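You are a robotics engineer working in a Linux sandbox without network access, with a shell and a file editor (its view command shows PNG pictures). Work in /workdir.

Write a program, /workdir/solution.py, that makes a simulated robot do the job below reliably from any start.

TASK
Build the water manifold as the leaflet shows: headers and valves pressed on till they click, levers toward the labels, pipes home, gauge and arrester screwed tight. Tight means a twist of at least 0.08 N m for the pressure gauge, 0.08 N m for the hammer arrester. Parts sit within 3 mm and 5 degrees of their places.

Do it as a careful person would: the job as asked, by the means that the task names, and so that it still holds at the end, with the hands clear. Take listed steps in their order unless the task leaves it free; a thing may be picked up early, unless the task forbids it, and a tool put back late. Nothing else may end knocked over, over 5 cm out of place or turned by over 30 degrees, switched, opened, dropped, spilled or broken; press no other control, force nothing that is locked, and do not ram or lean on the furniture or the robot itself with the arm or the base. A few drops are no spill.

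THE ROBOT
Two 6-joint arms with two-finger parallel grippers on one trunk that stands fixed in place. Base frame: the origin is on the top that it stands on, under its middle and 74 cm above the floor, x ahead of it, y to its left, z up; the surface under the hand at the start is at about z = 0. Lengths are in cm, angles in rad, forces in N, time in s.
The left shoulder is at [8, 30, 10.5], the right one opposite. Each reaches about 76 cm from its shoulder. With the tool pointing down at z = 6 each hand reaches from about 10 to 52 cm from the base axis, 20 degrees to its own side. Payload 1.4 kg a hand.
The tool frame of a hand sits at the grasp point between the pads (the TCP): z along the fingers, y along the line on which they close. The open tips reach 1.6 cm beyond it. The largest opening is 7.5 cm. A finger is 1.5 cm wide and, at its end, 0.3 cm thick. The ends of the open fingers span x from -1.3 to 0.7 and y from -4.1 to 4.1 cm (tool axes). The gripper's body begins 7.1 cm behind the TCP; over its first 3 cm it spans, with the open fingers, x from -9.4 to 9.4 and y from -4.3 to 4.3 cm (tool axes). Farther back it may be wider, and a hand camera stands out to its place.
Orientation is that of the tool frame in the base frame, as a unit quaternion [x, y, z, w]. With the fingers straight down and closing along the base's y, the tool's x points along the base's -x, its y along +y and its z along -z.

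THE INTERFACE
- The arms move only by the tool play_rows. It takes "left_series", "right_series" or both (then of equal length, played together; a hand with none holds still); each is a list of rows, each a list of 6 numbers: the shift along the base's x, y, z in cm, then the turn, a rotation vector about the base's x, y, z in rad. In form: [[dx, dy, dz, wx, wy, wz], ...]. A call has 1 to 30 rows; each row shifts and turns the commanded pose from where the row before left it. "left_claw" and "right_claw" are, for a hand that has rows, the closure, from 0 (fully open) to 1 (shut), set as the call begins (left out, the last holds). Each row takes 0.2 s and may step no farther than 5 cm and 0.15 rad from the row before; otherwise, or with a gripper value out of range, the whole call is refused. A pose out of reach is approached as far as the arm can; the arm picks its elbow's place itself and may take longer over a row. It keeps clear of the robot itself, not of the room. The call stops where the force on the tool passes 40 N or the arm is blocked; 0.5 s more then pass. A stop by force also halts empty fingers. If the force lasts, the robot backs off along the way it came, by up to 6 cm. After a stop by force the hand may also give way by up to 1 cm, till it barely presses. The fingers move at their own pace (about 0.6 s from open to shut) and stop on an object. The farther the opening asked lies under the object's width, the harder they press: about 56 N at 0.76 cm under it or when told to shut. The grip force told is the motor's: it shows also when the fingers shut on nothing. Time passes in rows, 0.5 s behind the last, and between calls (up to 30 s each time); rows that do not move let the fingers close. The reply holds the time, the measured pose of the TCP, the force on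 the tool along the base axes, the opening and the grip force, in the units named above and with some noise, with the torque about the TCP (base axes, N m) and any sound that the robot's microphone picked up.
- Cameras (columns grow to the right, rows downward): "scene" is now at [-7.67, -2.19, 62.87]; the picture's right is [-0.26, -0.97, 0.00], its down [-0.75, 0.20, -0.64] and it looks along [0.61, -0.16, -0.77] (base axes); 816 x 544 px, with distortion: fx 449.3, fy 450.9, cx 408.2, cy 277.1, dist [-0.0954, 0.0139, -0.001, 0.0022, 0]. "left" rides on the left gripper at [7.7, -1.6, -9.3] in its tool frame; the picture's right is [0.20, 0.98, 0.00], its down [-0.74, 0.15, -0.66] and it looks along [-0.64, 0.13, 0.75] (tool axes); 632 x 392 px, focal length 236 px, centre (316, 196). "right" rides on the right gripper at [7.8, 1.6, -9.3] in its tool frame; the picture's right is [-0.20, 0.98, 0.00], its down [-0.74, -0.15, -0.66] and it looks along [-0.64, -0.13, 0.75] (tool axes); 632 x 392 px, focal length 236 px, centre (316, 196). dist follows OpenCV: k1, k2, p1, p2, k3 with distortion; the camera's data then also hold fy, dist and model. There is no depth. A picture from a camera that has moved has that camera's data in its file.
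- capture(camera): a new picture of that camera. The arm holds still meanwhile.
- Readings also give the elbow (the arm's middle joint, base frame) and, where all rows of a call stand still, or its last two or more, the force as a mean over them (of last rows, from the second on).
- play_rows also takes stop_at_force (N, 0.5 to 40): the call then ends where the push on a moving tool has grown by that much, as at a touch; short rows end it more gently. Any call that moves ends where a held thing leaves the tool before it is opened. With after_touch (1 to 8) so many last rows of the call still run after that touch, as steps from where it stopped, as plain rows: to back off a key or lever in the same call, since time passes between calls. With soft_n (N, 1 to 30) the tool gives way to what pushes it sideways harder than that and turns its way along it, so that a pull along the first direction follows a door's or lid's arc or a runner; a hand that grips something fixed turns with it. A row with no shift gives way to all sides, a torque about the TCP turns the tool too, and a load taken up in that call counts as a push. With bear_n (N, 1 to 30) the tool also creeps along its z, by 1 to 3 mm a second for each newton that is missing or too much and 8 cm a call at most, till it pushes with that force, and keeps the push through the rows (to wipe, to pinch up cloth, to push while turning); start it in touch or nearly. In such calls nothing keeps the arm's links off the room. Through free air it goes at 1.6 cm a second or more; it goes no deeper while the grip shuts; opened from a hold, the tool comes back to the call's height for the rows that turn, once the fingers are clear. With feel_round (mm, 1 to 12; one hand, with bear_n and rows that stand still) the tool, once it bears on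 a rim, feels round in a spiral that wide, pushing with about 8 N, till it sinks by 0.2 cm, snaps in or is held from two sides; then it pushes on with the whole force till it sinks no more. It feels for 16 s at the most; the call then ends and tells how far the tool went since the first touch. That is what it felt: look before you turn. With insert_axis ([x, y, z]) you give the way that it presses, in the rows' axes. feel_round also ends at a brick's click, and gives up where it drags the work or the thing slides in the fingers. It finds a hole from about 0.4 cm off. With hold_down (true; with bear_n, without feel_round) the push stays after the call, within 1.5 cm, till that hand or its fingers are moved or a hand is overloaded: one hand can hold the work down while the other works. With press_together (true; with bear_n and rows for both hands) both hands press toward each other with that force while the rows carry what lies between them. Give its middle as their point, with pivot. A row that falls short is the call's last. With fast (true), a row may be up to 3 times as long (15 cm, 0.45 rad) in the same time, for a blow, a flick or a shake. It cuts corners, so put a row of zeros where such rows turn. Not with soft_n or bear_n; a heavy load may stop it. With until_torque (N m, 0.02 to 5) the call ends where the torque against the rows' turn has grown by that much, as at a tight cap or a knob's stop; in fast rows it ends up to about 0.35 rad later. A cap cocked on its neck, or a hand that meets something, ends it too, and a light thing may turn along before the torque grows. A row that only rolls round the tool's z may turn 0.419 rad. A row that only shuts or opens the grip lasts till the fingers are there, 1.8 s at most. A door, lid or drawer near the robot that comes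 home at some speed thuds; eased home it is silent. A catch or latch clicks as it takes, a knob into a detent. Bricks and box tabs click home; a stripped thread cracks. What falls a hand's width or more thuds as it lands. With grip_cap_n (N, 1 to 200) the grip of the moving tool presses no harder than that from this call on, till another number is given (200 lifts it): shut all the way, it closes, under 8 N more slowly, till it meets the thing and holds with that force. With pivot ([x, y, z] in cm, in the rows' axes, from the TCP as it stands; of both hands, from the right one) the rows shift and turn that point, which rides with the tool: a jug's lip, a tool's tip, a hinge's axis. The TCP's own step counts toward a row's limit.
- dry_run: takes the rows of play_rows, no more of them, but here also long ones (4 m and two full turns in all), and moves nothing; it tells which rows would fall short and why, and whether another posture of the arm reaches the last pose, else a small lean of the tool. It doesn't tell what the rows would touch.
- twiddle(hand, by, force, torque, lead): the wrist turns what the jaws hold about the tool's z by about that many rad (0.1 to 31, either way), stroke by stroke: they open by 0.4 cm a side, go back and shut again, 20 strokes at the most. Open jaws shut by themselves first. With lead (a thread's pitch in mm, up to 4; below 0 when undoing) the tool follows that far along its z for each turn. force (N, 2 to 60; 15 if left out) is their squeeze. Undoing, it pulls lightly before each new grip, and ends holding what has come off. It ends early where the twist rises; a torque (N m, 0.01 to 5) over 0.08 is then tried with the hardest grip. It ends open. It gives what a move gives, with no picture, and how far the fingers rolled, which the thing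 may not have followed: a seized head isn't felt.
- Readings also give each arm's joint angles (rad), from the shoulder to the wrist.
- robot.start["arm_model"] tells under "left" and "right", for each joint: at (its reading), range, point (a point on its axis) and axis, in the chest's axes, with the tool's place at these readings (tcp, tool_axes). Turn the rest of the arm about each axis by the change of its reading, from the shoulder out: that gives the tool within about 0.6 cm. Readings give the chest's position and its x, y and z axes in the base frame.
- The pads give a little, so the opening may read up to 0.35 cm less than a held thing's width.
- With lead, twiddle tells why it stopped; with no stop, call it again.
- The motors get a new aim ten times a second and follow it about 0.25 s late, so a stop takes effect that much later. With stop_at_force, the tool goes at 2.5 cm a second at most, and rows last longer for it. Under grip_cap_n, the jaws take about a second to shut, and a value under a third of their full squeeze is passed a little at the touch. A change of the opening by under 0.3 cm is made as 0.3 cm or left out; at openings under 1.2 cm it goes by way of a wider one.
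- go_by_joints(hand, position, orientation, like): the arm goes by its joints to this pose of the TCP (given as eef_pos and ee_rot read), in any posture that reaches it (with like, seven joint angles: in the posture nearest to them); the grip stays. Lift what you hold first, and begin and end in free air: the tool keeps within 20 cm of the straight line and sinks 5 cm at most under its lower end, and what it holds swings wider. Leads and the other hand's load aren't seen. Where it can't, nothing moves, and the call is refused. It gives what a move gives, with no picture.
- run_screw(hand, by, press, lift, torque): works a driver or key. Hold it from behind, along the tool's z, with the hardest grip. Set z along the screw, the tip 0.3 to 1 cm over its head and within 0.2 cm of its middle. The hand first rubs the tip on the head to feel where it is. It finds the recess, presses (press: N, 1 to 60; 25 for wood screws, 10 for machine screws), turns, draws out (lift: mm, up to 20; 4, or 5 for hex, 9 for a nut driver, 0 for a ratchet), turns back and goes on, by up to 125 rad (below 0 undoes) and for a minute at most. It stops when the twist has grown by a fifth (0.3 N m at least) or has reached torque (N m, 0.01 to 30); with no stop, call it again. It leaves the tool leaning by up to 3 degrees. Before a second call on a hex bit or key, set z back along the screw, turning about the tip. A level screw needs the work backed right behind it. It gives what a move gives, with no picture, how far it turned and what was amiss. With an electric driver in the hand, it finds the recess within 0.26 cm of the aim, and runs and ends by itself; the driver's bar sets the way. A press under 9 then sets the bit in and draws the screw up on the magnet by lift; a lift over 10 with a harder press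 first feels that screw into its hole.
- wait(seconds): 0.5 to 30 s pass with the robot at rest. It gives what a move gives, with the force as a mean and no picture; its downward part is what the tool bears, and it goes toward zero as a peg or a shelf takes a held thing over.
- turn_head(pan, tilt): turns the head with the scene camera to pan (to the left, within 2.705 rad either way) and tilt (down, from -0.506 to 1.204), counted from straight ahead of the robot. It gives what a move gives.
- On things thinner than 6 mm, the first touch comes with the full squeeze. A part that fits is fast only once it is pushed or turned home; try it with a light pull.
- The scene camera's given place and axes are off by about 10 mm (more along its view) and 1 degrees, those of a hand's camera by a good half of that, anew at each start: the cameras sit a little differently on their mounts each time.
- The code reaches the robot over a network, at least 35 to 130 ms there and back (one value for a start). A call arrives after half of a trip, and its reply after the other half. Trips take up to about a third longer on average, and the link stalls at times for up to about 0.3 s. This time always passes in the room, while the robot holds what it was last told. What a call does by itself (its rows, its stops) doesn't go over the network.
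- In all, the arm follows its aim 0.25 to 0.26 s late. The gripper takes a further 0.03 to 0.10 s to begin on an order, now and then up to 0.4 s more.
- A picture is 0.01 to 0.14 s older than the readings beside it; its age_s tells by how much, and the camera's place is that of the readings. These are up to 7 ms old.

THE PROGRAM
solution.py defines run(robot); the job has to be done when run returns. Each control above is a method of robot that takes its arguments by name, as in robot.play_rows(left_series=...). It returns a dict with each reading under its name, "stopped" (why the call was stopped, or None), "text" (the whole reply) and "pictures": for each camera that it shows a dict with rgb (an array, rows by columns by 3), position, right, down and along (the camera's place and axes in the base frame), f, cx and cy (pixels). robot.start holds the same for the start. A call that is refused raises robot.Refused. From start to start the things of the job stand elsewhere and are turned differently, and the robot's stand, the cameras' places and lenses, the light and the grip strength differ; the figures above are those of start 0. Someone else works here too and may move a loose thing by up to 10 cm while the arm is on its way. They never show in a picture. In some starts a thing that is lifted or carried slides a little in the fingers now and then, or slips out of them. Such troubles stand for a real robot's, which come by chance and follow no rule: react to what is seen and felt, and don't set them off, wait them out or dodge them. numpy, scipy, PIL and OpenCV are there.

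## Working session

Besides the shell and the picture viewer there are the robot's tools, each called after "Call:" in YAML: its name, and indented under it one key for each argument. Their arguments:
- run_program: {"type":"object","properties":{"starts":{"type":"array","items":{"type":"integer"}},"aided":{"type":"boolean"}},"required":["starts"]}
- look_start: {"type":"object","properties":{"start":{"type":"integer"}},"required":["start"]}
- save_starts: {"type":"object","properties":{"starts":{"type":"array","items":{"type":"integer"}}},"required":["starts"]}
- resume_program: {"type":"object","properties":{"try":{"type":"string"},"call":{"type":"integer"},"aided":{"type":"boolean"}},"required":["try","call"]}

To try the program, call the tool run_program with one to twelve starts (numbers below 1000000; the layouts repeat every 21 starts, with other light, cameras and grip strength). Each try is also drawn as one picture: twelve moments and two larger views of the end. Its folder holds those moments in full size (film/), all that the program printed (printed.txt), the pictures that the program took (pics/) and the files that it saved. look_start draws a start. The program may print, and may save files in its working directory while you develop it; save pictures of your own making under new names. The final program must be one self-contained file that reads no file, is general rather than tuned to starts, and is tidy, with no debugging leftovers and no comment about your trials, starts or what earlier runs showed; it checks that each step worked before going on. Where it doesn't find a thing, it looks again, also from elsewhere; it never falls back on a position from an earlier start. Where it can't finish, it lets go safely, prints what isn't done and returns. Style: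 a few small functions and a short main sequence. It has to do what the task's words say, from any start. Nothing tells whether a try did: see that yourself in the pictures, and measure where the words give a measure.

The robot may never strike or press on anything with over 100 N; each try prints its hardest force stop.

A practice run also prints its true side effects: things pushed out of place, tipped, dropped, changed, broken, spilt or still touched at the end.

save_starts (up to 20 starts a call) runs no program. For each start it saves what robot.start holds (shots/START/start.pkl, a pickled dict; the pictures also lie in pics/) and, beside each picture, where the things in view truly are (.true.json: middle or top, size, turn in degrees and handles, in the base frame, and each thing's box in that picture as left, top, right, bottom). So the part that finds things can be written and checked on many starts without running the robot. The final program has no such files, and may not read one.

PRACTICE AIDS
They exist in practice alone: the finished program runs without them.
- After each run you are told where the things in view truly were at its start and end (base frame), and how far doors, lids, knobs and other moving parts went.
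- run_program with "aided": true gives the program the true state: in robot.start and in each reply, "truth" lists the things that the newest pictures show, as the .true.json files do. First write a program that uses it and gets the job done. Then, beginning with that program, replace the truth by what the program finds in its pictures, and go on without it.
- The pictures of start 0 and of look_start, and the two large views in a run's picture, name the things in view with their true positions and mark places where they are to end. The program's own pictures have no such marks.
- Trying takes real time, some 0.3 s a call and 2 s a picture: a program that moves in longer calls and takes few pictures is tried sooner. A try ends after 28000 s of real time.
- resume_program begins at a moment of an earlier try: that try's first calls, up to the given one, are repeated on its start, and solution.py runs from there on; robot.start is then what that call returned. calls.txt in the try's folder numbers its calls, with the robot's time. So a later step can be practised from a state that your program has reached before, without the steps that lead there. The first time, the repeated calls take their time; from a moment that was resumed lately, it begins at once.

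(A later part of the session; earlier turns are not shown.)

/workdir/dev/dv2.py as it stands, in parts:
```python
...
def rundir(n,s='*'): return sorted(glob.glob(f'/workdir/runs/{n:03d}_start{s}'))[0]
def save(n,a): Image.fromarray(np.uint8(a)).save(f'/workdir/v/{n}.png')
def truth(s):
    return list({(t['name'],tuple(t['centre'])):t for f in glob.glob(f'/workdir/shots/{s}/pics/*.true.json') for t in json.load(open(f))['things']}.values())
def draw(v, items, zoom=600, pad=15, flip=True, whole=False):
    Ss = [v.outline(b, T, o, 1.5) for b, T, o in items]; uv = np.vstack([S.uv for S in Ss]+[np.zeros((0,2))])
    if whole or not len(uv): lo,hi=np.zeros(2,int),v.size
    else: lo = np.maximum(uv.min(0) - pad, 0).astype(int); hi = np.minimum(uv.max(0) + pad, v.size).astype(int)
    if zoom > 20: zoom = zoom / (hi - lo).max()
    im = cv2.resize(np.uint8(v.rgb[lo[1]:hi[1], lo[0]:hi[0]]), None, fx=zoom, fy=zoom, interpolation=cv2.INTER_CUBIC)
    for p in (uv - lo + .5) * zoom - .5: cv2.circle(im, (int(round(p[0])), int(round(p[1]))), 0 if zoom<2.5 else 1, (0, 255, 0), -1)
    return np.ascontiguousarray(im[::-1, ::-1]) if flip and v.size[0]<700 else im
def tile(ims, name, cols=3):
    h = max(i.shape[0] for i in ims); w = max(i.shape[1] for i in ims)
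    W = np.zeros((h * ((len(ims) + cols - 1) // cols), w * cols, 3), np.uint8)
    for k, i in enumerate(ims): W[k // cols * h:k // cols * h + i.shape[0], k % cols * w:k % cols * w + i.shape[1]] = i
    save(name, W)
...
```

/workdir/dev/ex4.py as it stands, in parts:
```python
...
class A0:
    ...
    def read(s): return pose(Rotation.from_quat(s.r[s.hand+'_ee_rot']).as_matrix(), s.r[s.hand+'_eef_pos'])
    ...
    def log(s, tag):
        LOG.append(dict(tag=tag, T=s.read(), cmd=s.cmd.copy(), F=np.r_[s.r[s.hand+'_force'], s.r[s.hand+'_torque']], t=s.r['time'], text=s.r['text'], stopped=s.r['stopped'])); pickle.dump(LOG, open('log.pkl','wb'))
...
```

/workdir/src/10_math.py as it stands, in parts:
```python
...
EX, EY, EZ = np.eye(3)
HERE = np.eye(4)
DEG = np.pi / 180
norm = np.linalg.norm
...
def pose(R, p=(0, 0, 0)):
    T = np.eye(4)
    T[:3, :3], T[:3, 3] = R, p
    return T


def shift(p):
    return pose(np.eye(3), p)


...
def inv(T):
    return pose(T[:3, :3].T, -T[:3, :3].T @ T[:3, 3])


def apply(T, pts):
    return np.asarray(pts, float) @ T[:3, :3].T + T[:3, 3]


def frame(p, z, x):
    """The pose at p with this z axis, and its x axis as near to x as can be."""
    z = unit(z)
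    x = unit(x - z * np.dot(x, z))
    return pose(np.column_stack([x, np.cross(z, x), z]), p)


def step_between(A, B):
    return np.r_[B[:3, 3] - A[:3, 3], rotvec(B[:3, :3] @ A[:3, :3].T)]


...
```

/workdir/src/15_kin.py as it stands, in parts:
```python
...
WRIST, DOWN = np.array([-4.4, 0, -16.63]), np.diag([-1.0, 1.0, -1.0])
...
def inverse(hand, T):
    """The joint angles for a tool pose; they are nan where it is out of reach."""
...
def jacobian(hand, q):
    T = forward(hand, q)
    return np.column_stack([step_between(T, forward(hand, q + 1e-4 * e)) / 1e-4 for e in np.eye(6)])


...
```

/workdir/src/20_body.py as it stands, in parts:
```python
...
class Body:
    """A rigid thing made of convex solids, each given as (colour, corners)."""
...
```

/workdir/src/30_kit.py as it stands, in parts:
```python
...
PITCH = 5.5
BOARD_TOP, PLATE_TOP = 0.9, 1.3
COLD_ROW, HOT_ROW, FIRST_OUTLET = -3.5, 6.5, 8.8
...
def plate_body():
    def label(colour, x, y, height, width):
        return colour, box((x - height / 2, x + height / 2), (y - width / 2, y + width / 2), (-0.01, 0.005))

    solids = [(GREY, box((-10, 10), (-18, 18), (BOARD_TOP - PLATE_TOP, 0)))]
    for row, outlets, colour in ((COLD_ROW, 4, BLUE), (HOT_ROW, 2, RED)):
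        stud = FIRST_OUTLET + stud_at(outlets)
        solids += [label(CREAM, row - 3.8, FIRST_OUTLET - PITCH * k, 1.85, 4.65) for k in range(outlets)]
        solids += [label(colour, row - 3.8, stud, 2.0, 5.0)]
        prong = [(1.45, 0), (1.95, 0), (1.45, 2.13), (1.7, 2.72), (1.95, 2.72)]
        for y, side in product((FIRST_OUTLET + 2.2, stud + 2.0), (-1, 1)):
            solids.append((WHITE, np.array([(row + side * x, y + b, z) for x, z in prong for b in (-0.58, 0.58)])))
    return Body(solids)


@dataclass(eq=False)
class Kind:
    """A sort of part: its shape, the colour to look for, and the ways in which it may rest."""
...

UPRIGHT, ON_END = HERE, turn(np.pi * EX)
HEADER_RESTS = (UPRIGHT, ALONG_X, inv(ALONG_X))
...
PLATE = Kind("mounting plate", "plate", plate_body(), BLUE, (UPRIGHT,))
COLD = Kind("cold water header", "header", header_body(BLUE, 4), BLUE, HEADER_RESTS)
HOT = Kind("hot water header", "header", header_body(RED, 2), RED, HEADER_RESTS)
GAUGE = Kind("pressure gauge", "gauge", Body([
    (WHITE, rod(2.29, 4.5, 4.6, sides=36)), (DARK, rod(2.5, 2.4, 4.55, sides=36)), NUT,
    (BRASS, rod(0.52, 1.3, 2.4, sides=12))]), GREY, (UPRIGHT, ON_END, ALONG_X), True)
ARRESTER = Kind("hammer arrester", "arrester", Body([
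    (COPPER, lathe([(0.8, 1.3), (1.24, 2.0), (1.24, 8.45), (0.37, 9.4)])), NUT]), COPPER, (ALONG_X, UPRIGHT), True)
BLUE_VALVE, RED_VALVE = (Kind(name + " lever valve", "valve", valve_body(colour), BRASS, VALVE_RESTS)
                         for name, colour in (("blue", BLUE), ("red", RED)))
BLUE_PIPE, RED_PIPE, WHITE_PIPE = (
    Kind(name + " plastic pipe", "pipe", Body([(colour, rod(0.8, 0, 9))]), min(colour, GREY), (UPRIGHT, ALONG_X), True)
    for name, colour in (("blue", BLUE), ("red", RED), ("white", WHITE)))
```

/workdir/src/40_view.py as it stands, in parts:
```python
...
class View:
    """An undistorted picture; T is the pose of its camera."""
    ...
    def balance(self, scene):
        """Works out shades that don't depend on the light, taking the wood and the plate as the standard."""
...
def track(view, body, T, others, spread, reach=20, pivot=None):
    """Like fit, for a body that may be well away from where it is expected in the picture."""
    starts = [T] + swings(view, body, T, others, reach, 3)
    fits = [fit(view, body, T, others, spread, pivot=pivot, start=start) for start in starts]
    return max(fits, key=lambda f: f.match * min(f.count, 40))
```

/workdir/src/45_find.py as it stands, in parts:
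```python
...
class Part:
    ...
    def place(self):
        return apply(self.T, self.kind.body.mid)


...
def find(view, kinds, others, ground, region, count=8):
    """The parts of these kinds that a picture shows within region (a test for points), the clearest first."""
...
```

Call:
run_program:
  starts: [0,1,3,4]
  aided: true

```text
start 0: the program ran to its end; ended at 18 s after 11 calls; force stops 0; side effects: pipe kit is still touched; picture: runs/008_start0/film.png
truly, at the start (base frame, cm): blue plastic pipe middle [40.8, -35.0, 5.4], turned -90.0 degrees; blue plastic pipe middle [40.8, -41.0, 5.4], turned -90.0 degrees; blue plastic pipe middle [40.8, -47.0, 5.4], turned -90.0 degrees; white plastic pipe middle [47.8, -35.0, 5.4], turned -90.0 degrees; red plastic pipe middle [47.8, -41.0, 5.4], turned -90.0 degrees; red plastic pipe middle [47.8, -47.0, 5.4], turned -90.0 degrees; cold water header middle [36.1, 13.5, 3.7], turned 0.0 degrees; pressure gauge middle [22.3, 29.5, 3.2], turned -96.0 degrees; blue lever valve middle [21.6, -54.6, 1.7], turned -124.0 degrees; blue lever valve middle [16.9, -18.8, 1.6], turned -99.0 degrees; blue lever valve middle [14.7, -55.0, 1.1], turned 141.0 degrees; blue lever valve middle [31.3, -34.0, 4.3], turned -90.0 degrees; hot water header middle [36.1, 20.5, 3.7], turned 0.0 degrees; hammer arrester middle [40.2, 27.1, 2.2], turned -16.0 degrees; red lever valve middle [40.3, -55.6, 1.7], turned -135.0 degrees; red lever valve middle [34.4, -41.4, 2.0], turned -19.0 degrees
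truly, at the end (base frame, cm): blue plastic pipe middle [40.8, -35.0, 5.4], turned -90.0 degrees; blue plastic pipe middle [40.8, -41.0, 5.4], turned -90.0 degrees; blue plastic pipe middle [40.8, -47.0, 5.4], turned -90.0 degrees; white plastic pipe middle [47.8, -35.0, 5.4], turned -90.0 degrees; red plastic pipe middle [47.8, -41.0, 5.4], turned -90.0 degrees; red plastic pipe middle [47.8, -47.0, 5.4], turned -90.0 degrees; cold water header middle [36.1, 13.5, 3.7], turned 0.0 degrees; pressure gauge middle [22.3, 29.5, 3.2], turned -96.0 degrees; blue lever valve middle [21.6, -54.7, 1.7], turned -124.0 degrees; blue lever valve middle [16.9, -18.9, 1.6], turned -99.0 degrees; blue lever valve middle [14.7, -55.0, 1.1], turned 141.0 degrees; blue lever valve middle [31.3, -34.0, 4.3], turned -90.0 degrees; hot water header middle [36.1, 20.5, 3.7], turned 0.0 degrees; hammer arrester middle [40.2, 27.1, 2.2], turned -16.0 degrees; red lever valve middle [40.3, -55.6, 1.7], turned -135.0 degrees; red lever valve middle [34.4, -41.4, 2.0], turned -19.0 degrees
start 0

start 1: the program ran to its end; ended at 41 s after 18 calls; force stops 0; side effects: pipe kit is still touched; picture: runs/008_start1/film.png
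truly, at the start (base frame, cm): blue plastic pipe middle [40.8, -35.0, 5.4], turned -90.0 degrees; blue plastic pipe middle [40.8, -41.0, 5.4], turned -90.0 degrees; blue plastic pipe middle [40.8, -47.0, 5.4], turned -90.0 degrees; white plastic pipe middle [47.8, -35.0, 5.4], turned -90.0 degrees; red plastic pipe middle [47.8, -41.0, 5.4], turned -90.0 degrees; red plastic pipe middle [47.8, -47.0, 5.4], turned -90.0 degrees; cold water header middle [36.1, 13.5, 3.7], turned 0.0 degrees; pressure gauge middle [23.2, 28.1, 3.2], turned 112.0 degrees; blue lever valve middle [14.5, -53.8, 1.1], turned -149.0 degrees; blue lever valve middle [14.4, -19.5, 1.1], turned -106.0 degrees; blue lever valve middle [24.8, -50.6, 2.0], turned 62.0 degrees; blue lever valve middle [47.4, -30.9, 2.0], turned -87.0 degrees; hot water header middle [36.1, 20.5, 3.7], turned 0.0 degrees; hammer arrester middle [47.3, 31.3, 2.2], turned -50.0 degrees; red lever valve middle [33.8, -42.4, 2.0], turned 133.0 degrees; red lever valve middle [47.1, -57.5, 1.3], turned -42.0 degrees
truly, at the end (base frame, cm): blue plastic pipe middle [40.8, -35.0, 5.4], turned -90.0 degrees; blue plastic pipe middle [40.8, -41.0, 5.4], turned -90.0 degrees; blue plastic pipe middle [40.8, -47.0, 5.4], turned -90.0 degrees; white plastic pipe middle [47.8, -35.0, 5.4], turned -90.0 degrees; red plastic pipe middle [47.8, -41.0, 5.4], turned -90.0 degrees; red plastic pipe middle [47.8, -47.0, 5.4], turned -90.0 degrees; cold water header middle [36.1, 13.5, 3.7], turned 0.0 degrees; pressure gauge middle [23.2, 28.1, 3.2], turned 112.0 degrees; blue lever valve middle [14.5, -53.8, 1.1], turned -149.0 degrees; blue lever valve middle [14.4, -19.5, 1.1], turned -106.0 degrees; blue lever valve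 middle [24.8, -50.6, 2.0], turned 62.0 degrees; blue lever valve middle [47.4, -30.9, 2.0], turned -87.0 degrees; hot water header middle [36.1, 20.5, 3.7], turned 0.0 degrees; hammer arrester middle [47.3, 31.3, 2.2], turned -50.0 degrees; red lever valve middle [33.9, -42.4, 2.0], turned 133.0 degrees; red lever valve middle [47.1, -57.5, 1.3], turned -42.0 degrees
start 1

start 3: the program ran to its end; ended at 33 s after 18 calls; force stops 0; side effects: none; picture: runs/008_start3/film.png
truly, at the start (base frame, cm): blue plastic pipe middle [40.8, -35.0, 5.4], turned -90.0 degrees; blue plastic pipe middle [40.8, -41.0, 5.4], turned -90.0 degrees; blue plastic pipe middle [40.8, -47.0, 5.4], turned -90.0 degrees; white plastic pipe middle [47.8, -35.0, 5.4], turned -90.0 degrees; red plastic pipe middle [47.8, -41.0, 5.4], turned -90.0 degrees; red plastic pipe middle [47.8, -47.0, 5.4], turned -90.0 degrees; cold water header middle [36.1, 13.5, 3.7], turned 0.0 degrees; pressure gauge middle [26.8, 30.9, 3.2], turned 108.0 degrees; blue lever valve middle [29.4, -47.4, 2.0], turned 3.0 degrees; blue lever valve middle [23.8, -43.9, 2.0], turned 126.0 degrees; blue lever valve middle [24.8, -58.5, 1.1], turned -117.0 degrees; blue lever valve middle [50.0, -23.7, 2.0], turned -164.0 degrees; hot water header middle [36.1, 20.5, 3.7], turned 0.0 degrees; hammer arrester middle [51.1, 23.0, 2.1], turned -129.0 degrees; red lever valve middle [46.9, -56.2, 1.6], turned -156.0 degrees; red lever valve middle [35.6, -41.3, 2.0], turned 174.0 degrees
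truly, at the end (base frame, cm): blue plastic pipe middle [40.8, -35.0, 5.4], turned -90.0 degrees; blue plastic pipe middle [40.8, -41.0, 5.4], turned -90.0 degrees; blue plastic pipe middle [40.8, -47.0, 5.4], turned -90.0 degrees; white plastic pipe middle [47.8, -35.0, 5.4], turned -90.0 degrees; red plastic pipe middle [47.8, -41.0, 5.4], turned -90.0 degrees; red plastic pipe middle [47.8, -47.0, 5.4], turned -90.0 degrees; cold water header middle [36.1, 13.5, 3.7], turned 0.0 degrees; pressure gauge middle [26.8, 30.9, 3.2], turned 108.0 degrees; blue lever valve middle [29.4, -47.4, 2.0], turned 3.0 degrees; blue lever valve middle [23.8, -43.9, 2.0], turned 126.0 degrees; blue lever valve middle [24.8, -58.5, 1.1], turned -117.0 degrees; blue lever valve middle [50.0, -23.7, 2.0], turned -164.0 degrees; hot water header middle [36.1, 20.5, 3.7], turned 0.0 degrees; hammer arrester middle [50.7, 23.3, 2.2], turned 148.0 degrees; red lever valve middle [46.9, -56.2, 1.6], turned -156.0 degrees; red lever valve middle [35.6, -41.3, 2.0], turned 174.0 degrees
start 3
every row is in reach
every row is in reach

start 4: the program ran to its end; ended at 71 s after 24 calls; force stops 0; side effects: pipe kit is still touched; picture: runs/008_start4/film.png
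truly, at the start (base frame, cm): blue plastic pipe middle [40.8, -35.0, 5.4], turned -90.0 degrees; blue plastic pipe middle [40.8, -41.0, 5.4], turned -90.0 degrees; blue plastic pipe middle [40.8, -47.0, 5.4], turned -90.0 degrees; white plastic pipe middle [47.8, -35.0, 5.4], turned -90.0 degrees; red plastic pipe middle [47.8, -41.0, 5.4], turned -90.0 degrees; red plastic pipe middle [47.8, -47.0, 5.4], turned -90.0 degrees; cold water header middle [34.6, 13.5, 3.7], turned 4.0 degrees; pressure gauge middle [30.3, 28.5, 3.2], turned -90.0 degrees; blue lever valve middle [31.0, -50.3, 2.0], turned 67.0 degrees; blue lever valve middle [20.2, -57.1, 1.5], turned -33.0 degrees; blue lever valve middle [18.5, -19.6, 1.9], turned -145.0 degrees; blue lever valve middle [31.3, -34.0, 4.3], turned -90.0 degrees; hot water header middle [36.1, 20.5, 3.7], turned 0.0 degrees; hammer arrester middle [51.1, 24.2, 2.1], turned -103.0 degrees; red lever valve middle [53.6, -51.7, 2.0], turned 73.0 degrees; red lever valve middle [38.1, -53.6, 1.8], turned -93.0 degrees
truly, at the end (base frame, cm): blue plastic pipe middle [40.8, -35.0, 5.4], turned -90.0 degrees; blue plastic pipe middle [40.8, -41.0, 5.4], turned -90.0 degrees; blue plastic pipe middle [40.8, -47.0, 5.4], turned -90.0 degrees; white plastic pipe middle [47.8, -35.0, 5.4], turned -90.0 degrees; red plastic pipe middle [47.8, -41.0, 5.4], turned -90.0 degrees; red plastic pipe middle [47.8, -47.0, 5.4], turned -90.0 degrees; cold water header middle [34.6, 13.5, 3.7], turned 4.0 degrees; pressure gauge middle [30.3, 28.5, 3.2], turned -90.0 degrees; blue lever valve middle [31.0, -50.3, 2.0], turned 67.0 degrees; blue lever valve middle [20.2, -57.1, 1.5], turned -33.0 degrees; blue lever valve middle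 [18.5, -19.6, 1.9], turned -145.0 degrees; blue lever valve middle [31.3, -34.0, 4.3], turned -90.0 degrees; hot water header middle [36.1, 20.5, 3.7], turned 0.0 degrees; hammer arrester middle [50.7, 24.0, 2.2], turned -156.0 degrees; red lever valve middle [53.6, -51.7, 2.0], turned 73.0 degrees; red lever valve middle [38.1, -53.6, 1.8], turned -93.0 degrees
start 4
```

```bash
cd /workdir; cat > dev/l1.py <<'EOF'
exec(open('/workdir/dev/dv2.py').read())
for s in sys.argv[2:]:
    L=pickle.load(open(rundir(int(sys.argv[1]),s)+'/log.pkl','rb')); print('---',s)
    for l in L[2:]:
        e=step_between(l['cmd'],l['T'])
        print('%-12s t%5.1f'%(l['tag'],l['t']),'p',l['T'][:3,3].round(2),'e',e[:3].round(2),(e[3:]/DEG).round(1),'F',l['F'],l['stopped'] or '', (inverse('left',l['cmd'])-inverse('left',l['T'])) if l['tag']=='press' else '')
EOF
python3 dev/l1.py 8 0 1 3 4 | sed 's/  */ /g'; python3 -c "
import pickle
L=pickle.load(open('/workdir/runs/008_start4/log.pkl','rb'))
for l in L:
    if l['tag'] in ('feel','hold'): print([x for x in l['text'].split('\n') if not x.startswith(('left_','right_','chest','head','time'))])
"
```

```text
--- 0
 t 6.1 p [21.71 0.3 2.71] e [-0.79 0.3 -1.79] [ 0.2 1. -0.5] F [ 1.6 -1.1 14.5 0.1 -0.07 -0.02] 
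dither t 9.7 p [21.62 0.29 2.7 ] e [-0.88 0.29 -1.8 ] [-0.8 1.5 -0.3] F [-0.3 1.9 12.6 0.08 -0.07 -0.01] 
press t 10.4 p [21.61 0.28 2.68] e [-0.89 0.28 -1.12] [-0.8 1.5 -0.3] F [-0.2 1.9 15. 0.08 -0.06 0.02] [-0.003 0.009 -0.064 0.052 0.029 0.003]
press t 11.2 p [21.61 0.27 2.65] e [-0.89 0.27 -0.45] [-0.8 1.5 -0.3] F [ 0.5 1. 19.6 0.11 -0.08 -0.04] [-0.003 0.016 -0.046 0.027 0.029 0.003]
press t 12.0 p [21.64 0.27 2.62] e [-0.86 0.27 0.22] [-0.8 1.5 -0.3] F [ 0.2 1.1 25.1 0.18 -0.2 0.02] [-0.002 0.023 -0.029 0.003 0.029 0.004]
press t 12.8 p [21.6 0.27 2.57] e [-0.9 0.27 0.87] [-0.8 1.6 -0.2] F [ 0.1 3.1 27.5 0.17 -0.19 0.04] [-0.002 0.031 -0.014 -0.022 0.031 0.002]
press t 13.5 p [21.5 0.41 2.4 ] e [-1. 0.41 1.4 ] [-0.7 1.9 -0.1] F [ 0.8 2.9 30.4 0.18 -0.16 0.02] [-0. 0.041 -0.006 -0.044 0.035 0.002]
back t 14.5 p [21.65 0.29 2.7 ] e [-0.85 0.29 -1.8 ] [-1.4 1.6 -0.1] F [-0.9 3.9 12.6 -0.01 -0.05 0.05] 
dither t 18.1 p [21.64 0.27 2.71] e [-0.86 0.27 -1.79] [-0.9 1.3 -0.3] F [-0.5 1.5 12.1 0.06 -0.04 -0.03] 
--- 1
 t 6.7 p [21.71 0.58 2.66] e [-0.79 0.58 -1.84] [ 0.3 1.3 -0.3] F [ 0.8 1. 13.8 0.06 -0.03 0.02] 
dither t 10.3 p [21.66 0.57 2.65] e [-0.84 0.57 -1.85] [-0.3 1.3 -0.5] F [-1.1 3.9 11.4 0. 0.1 0.01] 
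bear8 t 13.0 p [21.66 0.57 2.66] e [-0.84 0.57 -1.84] [-0.3 1.3 -0.5] F [-1.4 4. 9.6 -0.01 0.03 0. ] 
bear8 again t 15.7 p [21.66 0.57 2.66] e [-0.84 0.57 -1.84] [-0.3 1.3 -0.5] F [-1.2 5. 9.7 0. 0.07 0. ] 
still t 16.7 p [21.66 0.57 2.66] e [-0.84 0.57 -1.84] [-0.2 1.3 -0.5] F [-1.4 3.6 9.8 -0.02 0.04 0.01] 
up t 17.7 p [22.4 -0.16 3.55] e [-0.1 -0.16 -3.95] [-1.3 -0.1 -0.3] F [-2.6 3.9 -1.3 -0.07 0.02 -0.06] 
dither t 21.3 p [22.35 0.16 3.36] e [-0.15 0.16 -4.14] [0.5 0. 0.1] F [ 0.5 -0.7 0.5 0. -0.01 0. ] 
 t 22.1 p [22.54 -0.03 3.83] e [ 0.04 -0.03 -0.67] [ 0.2 -0.1 0.1] F [ 0.4 0.9 -1.7 -0.09 -0.05 0.01] 
dither t 25.8 p [22.45 0.08 4.4 ] e [-0.05 0.08 -0.1 ] [ 0.1 0.1 -0.1] F [-0.2 0.3 -0.6 -0.02 -0.03 0.03] 
bear25 t 28.4 p [22.52 -0.2 2.64] e [ 0.02 -0.2 -1.86] [-1.3 -0.3 -0.2] F [ 1.7 -0.6 20.3 0.24 0.08 -0.02] 
bear25 again t 31.0 p [22.5 -0.14 2.5 ] e [ 0. -0.14 -2. ] [-1.8 -0.1 -0.2] F [ 1.6 1.6 25.7 0.25 0.08 0. ] 
still t 32.0 p [22.5 -0.14 2.51] e [ 0. -0.14 -1.99] [-1.8 -0.1 -0.2] F [ 1.4 0.8 25.8 0.25 0.1 0.02] 
up t 33.0 p [22.51 -0.17 2.7 ] e [ 0.01 -0.17 -4.8 ] [-1.9 -0.1 -0.2] F [-1.8 3. 9.4 -0.01 -0.04 -0.02] 
dither t 36.6 p [22.52 -0.17 2.71] e [ 0.02 -0.17 -4.79] [-1.7 -0.2 -0.2] F [-0.5 2.1 8. 0.05 0.03 -0.02] 
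 t 37.4 p [22.54 -0.06 2.88] e [ 0.04 -0.06 -1.62] [-0.9 0.1 -0.2] F [-2.8 4.2 -0.5 -0.1 0.03 -0.01] 
dither t 41.0 p [22.55 -0.08 2.8 ] e [ 0.05 -0.08 -1.7 ] [ 0.9 -0.3 0.1] F [-0.2 0. 0.8 -0.03 0. 0.01] 
--- 3
 t 6.1 p [21.88 0.43 2.76] e [-0.62 0.43 -1.74] [ 0.5 1.1 -0.2] F [ 0.2 -0.7 16. 0.06 -0.2 0.03] 
dither t 9.7 p [21.79 0.38 2.77] e [-0.71 0.38 -1.73] [-0.6 1.3 -0.5] F [ 0.1 1.4 12. 0.12 -0.02 0. ] 
stop4 t 11.0 p [21.78 0.43 2.91] e [-0.72 0.43 8.41] [-0.7 1.5 -0.5] F [-0.2 -0.5 2.5 0.08 -0.04 0.03] stopped in row 4 (left hand): the force on the tool changed by as much as was asked; the commanded pose now lies on the row's line, as far along as the tool got 
still t 11.9 p [21.78 0.44 2.91] e [0. 0.01 0. ] [0. 0. 0.] F [-0.4 1.1 1.1 0. -0.05 -0.02] 
up t 12.9 p [21.84 0.37 4.39] e [ 0.06 -0.06 -1.52] [ 0.6 0.3 -0. ] F [-0.4 0.1 -1.5 -0.1 -0.04 -0.01] 
dither t 16.5 p [21.74 0.44 5.59] e [-0.04 0.01 -0.32] [ 0.3 -0.1 -0. ] F [ 0.6 -0.1 -1. 0.02 0. -0.01] 
 t 17.2 p [21.97 0.24 5.47] e [-0.53 0.24 0.97] [-0.6 0.8 -0.5] F [-0.9 3.5 0.9 0.01 0.12 -0.03] 
dither t 20.8 p [22.41 0.18 4.29] e [-0.09 0.18 -0.21] [ 0.5 0.3 -0.1] F [ 0. 1.4 -0.1 -0.04 0.01 0. ] 
stop15 t 23.5 p [22.54 -0.05 2.91] e [ 0.04 -0.05 8.41] [-0.9 -0.3 -0.1] F [ 1.2 0.1 2.6 0.01 0.03 -0.03] stopped in row 11 (left hand): the force on the tool changed by as much as was asked; the commanded pose now lies on the row's line, as far along as the tool got 
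still t 24.5 p [22.51 -0. 2.91] e [-0.03 0.05 0. ] [ 0.2 0.1 -0. ] F [-0.8 2.1 0.2 -0.03 0. 0. ] 
up t 25.5 p [22.69 -0.21 4.84] e [ 0.15 -0.16 -1.07] [ 0.6 0.6 -0. ] F [-0.8 1. -1.6 -0.04 -0.06 0.01] 
dither t 29.0 p [22.54 -0.02 5.52] e [ 0. 0.03 -0.39] [1. 0.5 0.1] F [ 0.5 -0.5 -0.7 0.02 -0.02 0. ] 
 t 29.9 p [22.44 0.14 4.94] e [-0.06 0.14 0.44] [ 0.2 0.1 -0. ] F [ 0.5 -2. 1.3 0.09 0.04 0. ] 
dither t 33.5 p [22.4 0.05 4.52] e [-0.1 0.05 0.02] [-0. -0. 0.] F [ 0.5 -0.7 0.2 0.02 0. 0.02] 
--- 4
 t 6.1 p [21.63 0.41 2.88] e [-0.87 0.41 -1.62] [ 0.5 1.1 -0.5] F [ 1.5 1.1 15. 0.08 -0.11 -0.02] 
dither t 9.7 p [21.64 0.42 2.86] e [-0.86 0.42 -1.64] [-0.2 1.1 -0.3] F [-0.8 1.4 14.6 0.07 -0.04 0. ] 
joints t 10.6 p [22.85 -0.88 7.44] e [ 0.35 -0.88 -1.06] [-1.4 0. -0.3] F [-0.6 -0.4 -1.5 -0.09 0.01 -0.06] 
dither t 14.2 p [22.44 -0.06 8.3 ] e [-0.06 -0.06 -0.2 ] [ 0.3 0.2 -0.2] F [ 1. -0.4 -0.9 -0.02 0.03 -0.05] 
joints t 14.9 p [22.45 -0.03 8.32] e [-0.05 -0.03 -0.48] [ 0.3 0.3 -0.1] F [ 0.4 0.5 -1.6 -0.03 -0.02 0. ] 
dither t 18.5 p [22.41 0.12 8.49] e [-0.09 0.12 -0.31] [ 0.5 0.3 -0.1] F [ 0.1 1.1 -0.2 -0.02 -0.02 -0.01] 
joints t 19.4 p [25.87 4.54 11.38] e [ 0.37 -0.46 -1.12] [0.1 0. 1.8] F [ 0.3 0.4 -1.5 -0.1 -0.1 0.03] 
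dither t 23.0 p [25.42 5.09 12.46] e [-0.08 0.09 -0.04] [ 0.2 0.2 -0.1] F [ 0.7 0.7 0.6 -0.02 0.01 0.03] 
joints t 23.8 p [25.42 5.08 12.46] e [-0.08 0.08 -0.04] [ 0.2 0.2 -0.1] F [-0.2 0.8 -0.9 0. 0.04 0.02] 
dither t 27.3 p [25.43 4.98 12.26] e [-0.07 -0.02 -0.24] [ 0.2 0.2 -0.1] F [ 0.9 -1.2 -0.2 0.01 -0.01 0. ] 
 t 28.7 p [22.55 0.66 5.59] e [0.05 0.66 1.09] [-0.1 0.1 -0.9] F [ 0.1 0.7 2.3 0.06 0.09 -0.01] 
dither t 32.3 p [22.45 0.15 4.19] e [-0.05 0.15 -0.31] [ 0.5 0.2 -0.1] F [-0.2 0.3 -0.7 0.02 0.01 -0.01] 
feel t 51.0 p [22.61 0.04 2.91] e [ 0.11 0.04 -1.59] [-1.6 -0.8 -0.6] F [-1.4 1.2 10.3 0.08 0.03 0.06] 
still t 52.0 p [22.61 0.04 2.91] e [ 0.11 0.04 -1.59] [-1.6 -0.8 -0.6] F [ 0.3 1.5 10.6 0.06 -0.03 0.06] 
up t 53.0 p [22.63 0.12 3.69] e [ 0.13 0.12 -3.81] [-1.3 -0.6 -0.5] F [-2.3 2. -0.4 -0.06 -0.02 -0.03] 
dither t 56.5 p [22.66 0.44 3.69] e [ 0.16 0.44 -3.81] [0.3 0.1 0. ] F [-0.8 0.4 -0.6 0.01 -0.01 0.03] 
 t 57.3 p [22.6 0.27 3.85] e [ 0.1 0.27 -0.65] [ 0.2 -0. -0.1] F [ 0.1 1.6 -0.8 -0.08 -0.05 -0.05] 
dither t 60.9 p [22.3 0.24 4.23] e [-0.2 0.24 -0.27] [0.3 0.3 0. ] F [-1.2 0.7 -0.9 0. 0.03 -0.03] 
hold t 65.4 p [22.29 -0.05 2.83] e [-0.21 -0.05 -1.67] [-1.1 -0. 0. ] F [ 3. 0.6 21.6 0.21 0.11 -0.01] 
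still t 66.4 p [22.29 -0.05 2.82] e [-0.21 -0.05 -1.68] [-1.1 -0. 0. ] F [ 3.1 0. 21.7 0.16 0.07 0.05] 
up t 67.4 p [22.34 0.03 2.95] e [-0.16 0.03 -4.55] [-1.1 -0. 0. ] F [-2.2 4.1 1.7 -0.1 -0.03 0.03] 
dither t 71.0 p [22.36 0.02 2.96] e [-0.14 0.02 -4.54] [-0.6 -0. 0. ] F [0. 0.4 3.8 0.05 0.02 0.02] 
["left joints allow a turn about the tool's z of: [3.142, -1.047]", 'the left tool went since the first touch: [-0.02, 0.02, 0.0]']
["left joints allow a turn about the tool's z of: [3.142, -1.047]"]
```

```bash
cd /workdir; sed -i 's/^BOARD_TOP, PLATE_TOP = 0.9, 1.3/BOARD_TOP, PLATE_TOP = 0.9, 1.8/' src/30_kit.py; cat > dev/s2.py <<'EOF'
exec(open('/workdir/dev/dv2.py').read())
L=pickle.load(open(rundir(6)+'/log.pkl','rb')); print(rundir(6),len(L))
C=[l for l in L if l['pictures']]
for i,l in enumerate(C):
    for k,p in l['pictures'].items(): print(i,k,np.array(p['position']).round(0),np.array(p['along']).round(1),end=' | ')
P=[p for l in C for k,p in l['pictures'].items() if k!='scene']
P=sorted(P,key=lambda p:p['position'][2])[:2]
tile([cv2.resize(p['rgb'][::-1,::-1],None,fx=1.4,fy=1.4,interpolation=cv2.INTER_CUBIC) for p in P],'a',2)
J=jacobian('left',inverse('left',pose(DOWN,(21.6,.3,2.6)))); J[:3]/=100
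print(); print(J.T@np.array([1,1,15.4,.1,-.1,0])/np.array([.003,.032,.058,-.096,.006,1e-3]))
EOF
python3 dev/s2.py | tail -c 900
```

```text
4.] [ 0.6 -0.5 -0.6] | 32 left [18.  1. 19.] [ 0.8 -0.1 -0.6] | 33 left [25.  7. 24.] [ 0.6 -0.4 -0.7] | 34 left [19.  4. 24.] [ 0.5 -0.3 -0.8] | 35 left [23. -4. 23.] [ 0.6 -0.5 -0.7] | 36 left [34. 15. 18.] [ 0.4 -0.8 -0.4] | 37 left [22. 14. 25.] [ 0.4 -0.7 -0.6] | 38 left [25.  8. 23.] [ 0.1 -0.7 -0.7] | 39 left [32. 11. 20.] [ 0.4 -0.6 -0.7] | 40 left [26.  7. 23.] [ 0.4 -0.7 -0.6] | 41 left [17.  6. 22.] [ 0.7 -0.5 -0.6] | 42 left [27.  7. 20.] [ 0.6 -0.2 -0.8] | 43 left [18.  8. 22.] [ 0.5 -0.5 -0.7] | 44 left [22. 13. 18.] [ 0.5 -0.7 -0.5] | 45 left [24.  7. 21.] [ 0.2 -0.7 -0.7] | 46 left [19.  8. 20.] [ 0.7 -0.3 -0.7] | 47 left [21. 14. 18.] [ 0.3 -0.8 -0.5] | 48 left [38. 14. 18.] [ 0.1 -0.9 -0.4] | 49 left [32.  9. 22.] [ 0.4 -0.7 -0.6] | 50 left [20.  7. 22.] [ 0.5 -0.5 -0.7] | 51 left [26. -1. 21.] [ 0.7 -0.2 -0.7] | 
[-150.998 -149.348  -54.731   -4.905  -32.047  -43.998]
```

View /workdir/v/a.png

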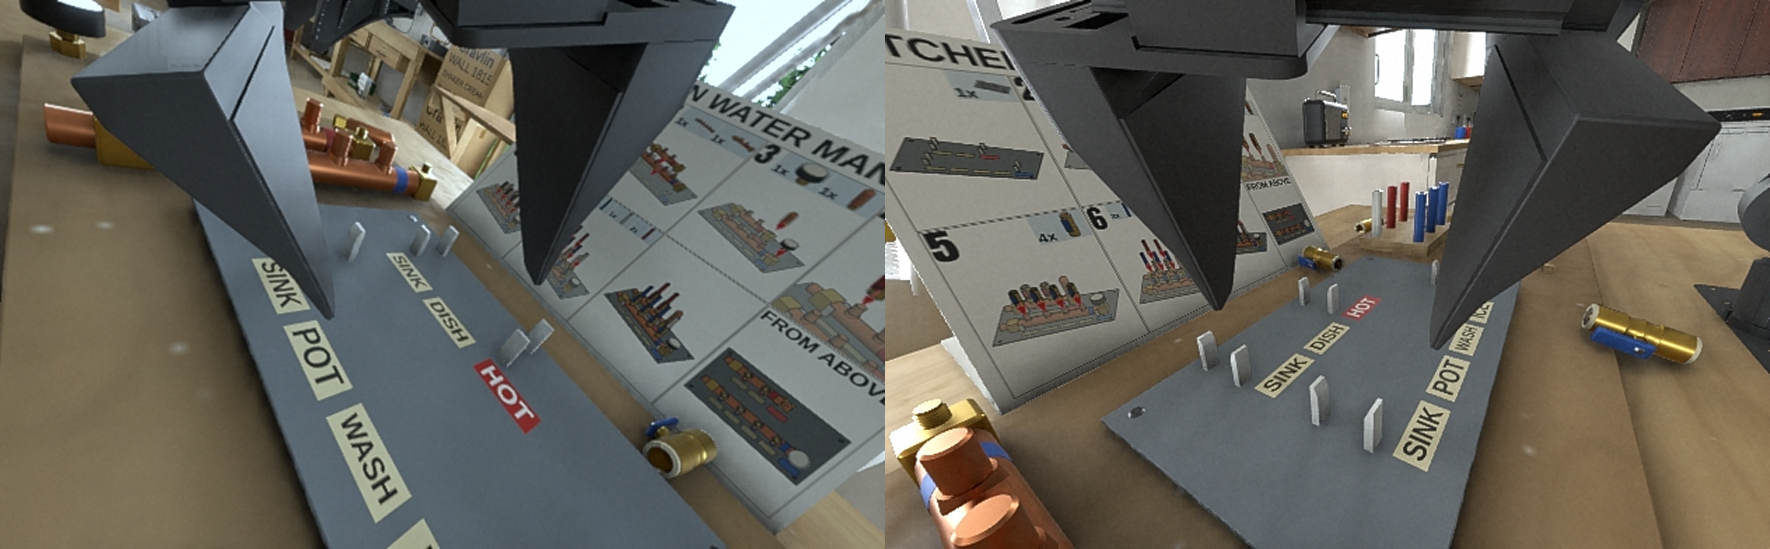

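```bash
cd /workdir; python3 - <<'EOF'
import re
s=open('src/30_kit.py').read()
s=s.replace("solids = [(GREY, box((-10, 10), (-18, 18), (BOARD_TOP - PLATE_TOP, 0)))]","solids = [(GREY, box((-10, 10), (-18, 18), (-0.4, 0)))]")
s=s.replace('''@dataclass(eq=False)
class Kind:''','''def fixture_bodies():
    """What comes with the plate, in its frame: table, board, pipe rack, pegs and leaflet."""
    top = BOARD_TOP - PLATE_TOP
    pegs = [(x, y) for x in (-12.5, -5) for y in (-24, -31, -38)] + [(-6, 38), (6, 38)]
    leaflet = [(x, y, z) for x, z in ((17.6, -PLATE_TOP), (32, 30), (44, -PLATE_TOP)) for y in (-21, 21)]
    return [Body([solid]) for solid in (
        (WOOD, box((-50, 45), (-80, 80), (-6, -PLATE_TOP))), (WOOD, box((-17.5, 17.5), (-44, 44), (-PLATE_TOP, top))),
        (WOOD, box((2.5, 13.5), (-39.5, -22.5), (top, top + 1.8))), (ANY, np.array(leaflet)),
        *((WOOD, rod(0.65, top, top + 1.0, shift((x, y, 0)), 8)) for x, y in pegs))]


@lru_cache(None)
def finger_body(width):
    """The fingers and the palm, in the tool's frame."""
    levels = ((1.6, 0, 0.3, -0.43), (-0.74, 0.03, 0.66, -2.37), (-5.2, 0.42, 2.45, -6.7), (-6.1, 0.45, 2.45, -7.7))
    solids = []
    for side in (-1, 1):
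        rings = [[(x, side * (width / 2 + y), z) for x in (0.7, back) for y in ys] for z, *ys, back in levels]
        solids += [(DARK, np.array(a + b)) for a, b in zip(rings, rings[1:])]
    return Body(solids + [(ANY, box((-9.4, 0.75), (-width / 2 - 2.5, -width / 2 + 2.5), (-7.4, -6.2))),
                          (ANY, box((-9.4, -4), (width / 2 - 2.5, width / 2 + 2.5), (-7.4, -6.2))),
                          (ANY, box((-7.5, -1.2), (-4.9, 4.9), (-10.1, -7)))])


@lru_cache(None)
def hand_body(width):
    """All of the hand, with its camera and wrist."""
    return Body(finger_body(width).solids + [(ANY, box((6, 9.4), (-3.2, 3.2), (-13, -7.1))),
                                             (ANY, box((-9.4, 9.4), (-4.3, 4.3), (-15, -10.1))),
                                             (ANY, rod(4, -20.5, -15, shift(WRIST[0] * EX), 8))])


@dataclass(eq=False)
class Kind:''')
s=s.replace('''UPRIGHT, ON_END = HERE''','''FIXTURES = fixture_bodies()
UPRIGHT, ON_END = HERE''')
open('src/30_kit.py','w').write(s)
EOF
cat > dev/s3.py <<'EOF'
exec(open('/workdir/dev/dv2.py').read())
P0=shift((36.3,-10,PLATE_TOP)); FIX=[(b,P0) for b in FIXTURES]; SC=[(PLATE.body,P0)]+FIX
KINDS=[COLD,HOT,GAUGE,ARRESTER,BLUE_VALVE,RED_VALVE,BLUE_PIPE,RED_PIPE,WHITE_PIPE]
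def ground(p):
    q=apply(inv(P0),p); return np.where((abs(q[:,0])<10)&(abs(q[:,1])<18),PLATE_TOP,np.where((abs(q[:,0])<17.5)&(abs(q[:,1])<44),BOARD_TOP,0))
region=lambda p:(p[:,0]>5)&(p[:,0]<62)&(p[:,1]>-68)&(p[:,1]<48)
def scene_view(s):
    r=pickle.load(open(f'/workdir/shots/{s}/start.pkl','rb')); v=View(r['pictures']['scene']).balance(SC)
    f=track(v,PLATE.body,P0,[],(2,2,2,.03,.03,.1)); v.T=P0@inv(f.T)@v.T
    return v,r
if __name__=='__main__':
  for s in map(int,sys.argv[1:]):
    v,r=scene_view(s); t0=time.time(); ps=find(v,KINDS,SC,ground,region); dt=time.time()-t0; out=[]; used=set()
    for t in truth(s):
        c=[p for p in ps if p.kind.name==t['name'] and norm(p.place-t['centre'])<2.5]
        if not c: out.append('MISS %s %s'%(t['name'][:9],t['centre'][:2])); continue
        used.add(c[0]); e=c[0].place-t['centre']
        if norm(e)>.8: out.append('off %s %s %.2f'%(t['name'][:9],e.round(1),c[0].match))
    out+=['FALSE %s %s %.2f'%(p.kind.name[:9],p.place.round(0),p.match) for p in ps if p not in used]
    print(s,'%.1fs'%dt,len(used),'; '.join(out))
  save('a',draw(v,[(p.kind.body,p.T,[]) for p in ps]+[(Body([(DARK,b.solids[0][1])]),P0,[]) for b in FIXTURES[1:]],2,whole=True))
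EOF
python3 dev/s3.py 0 1 2 3 4 5 6
```

```text
0 3.4s 14 off white pla [-0.8  0.4  0. ] 0.59; MISS blue leve [21.6, -54.6]; MISS blue leve [14.7, -55.0]; off red lever [ 0.6 -0.9 -0.8] 0.41; FALSE white pla [ 17. -44.   5.] 0.42; FALSE red plast [ 46. -40.   5.] 0.39; FALSE blue plas [ 43. -49.   5.] 0.37; FALSE blue plas [ 43. -37.   5.] 0.36; FALSE red plast [ 51. -43.   5.] 0.36; FALSE red plast [ 46. -45.   5.] 0.35; FALSE blue plas [ 43. -43.   5.] 0.34; FALSE white pla [ 49. -36.   5.] 0.33
1 2.6s 14 off white pla [ 1.  -0.6 -0. ] 0.53; MISS blue leve [14.5, -53.8]; MISS red lever [47.1, -57.5]; FALSE blue plas [ 43. -37.   5.] 0.43; FALSE blue plas [ 43. -49.   5.] 0.42; FALSE blue plas [ 39. -40.   5.] 0.37; FALSE blue plas [ 43. -43.   5.] 0.33; FALSE red plast [ 51. -43.   5.] 0.31
2 3.2s 10 off blue plas [-0.7  0.5  0.1] 0.61; MISS blue plas [40.8, -47.0]; MISS white pla [47.8, -35.0]; MISS red plast [47.8, -41.0]; MISS red plast [47.8, -47.0]; MISS blue leve [16.8, -53.6]; off hot water [0.  1.1 1.2] 0.45; MISS red lever [45.6, -52.5]; off red lever [ 0.4 -1.3 -0.7] 0.34; FALSE blue plas [ 40. -34.   5.] 0.64; FALSE white pla [ 25. -58.   5.] 0.50; FALSE white pla [ 16. -56.   5.] 0.45; FALSE white pla [ 12. -40.   1.] 0.43; FALSE white pla [ 15. -53.   5.] 0.43; FALSE white pla [ 51. -37.   5.] 0.38
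3 2.7s 14 MISS blue leve [24.8, -58.5]; MISS hammer ar [51.1, 23.0]; off red lever [ 0.7 -1.1 -0.7] 0.40; FALSE red plast [ 55. -46.   1.] 0.73; FALSE white pla [ 47. -35.   5.] 0.69; FALSE red plast [ 46. -40.   5.] 0.54; FALSE white pla [ 17. -45.   5.] 0.42; FALSE blue plas [ 39. -40.   5.] 0.36; FALSE blue plas [ 43. -49.   5.] 0.34; FALSE red plast [ 50. -43.   5.] 0.33; FALSE red plast [ 51. -50.   5.] 0.32
4 2.6s 12 MISS cold wate [34.6, 13.5]; MISS blue leve [20.2, -57.1]; off blue leve [ 0.3 -0.3 -0.9] 0.59; MISS red lever [53.6, -51.7]; MISS red lever [38.1, -53.6]; FALSE hammer ar [28. 13.  2.] 0.65; FALSE red plast [ 46. -40.   5.] 0.46; FALSE red plast [ 46. -46.   6.] 0.45; FALSE white pla [ 23. -57.   5.] 0.43; FALSE white pla [ 17. -58.   4.] 0.43; FALSE white pla [ 14. -53.   5.] 0.42; FALSE red plast [ 51. -50.   5.] 0.36; FALSE blue plas [ 43. -49.   5.] 0.36; FALSE red plast [ 51. -43.   5.] 0.35; FALSE hammer ar [46. 15.  2.] 0.33; FALSE blue plas [ 43. -43.   5.] 0.32
5 2.7s 13 MISS blue leve [30.7, -56.0]; MISS red lever [43.6, -55.1]; MISS red lever [35.9, -37.2]; FALSE red plast [ 46. -46.   5.] 0.42; FALSE red plast [ 45. -40.   5.] 0.39; FALSE blue plas [ 43. -37.   5.] 0.38; FALSE blue plas [ 43. -43.   5.] 0.34; FALSE blue plas [ 43. -50.   5.] 0.33; FALSE red plast [ 51. -43.   5.] 0.32; FALSE red plast [ 51. -50.   5.] 0.31
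6 2.4s 10 off blue plas [-1.2  0.7  0.1] 0.54; MISS blue plas [40.8, -41.0]; MISS blue plas [40.8, -47.0]; off white pla [ 0.9 -0.5  0.1] 0.39; MISS red plast [47.8, -41.0]; MISS red plast [47.8, -47.0]; MISS blue leve [25.8, -55.9]; MISS red lever [52.0, -34.9]; FALSE white pla [17. 34.  5.] 0.44; FALSE blue plas [ 43. -37.   5.] 0.38; FALSE pressure  [ 52. -32.   3.] 0.33
```

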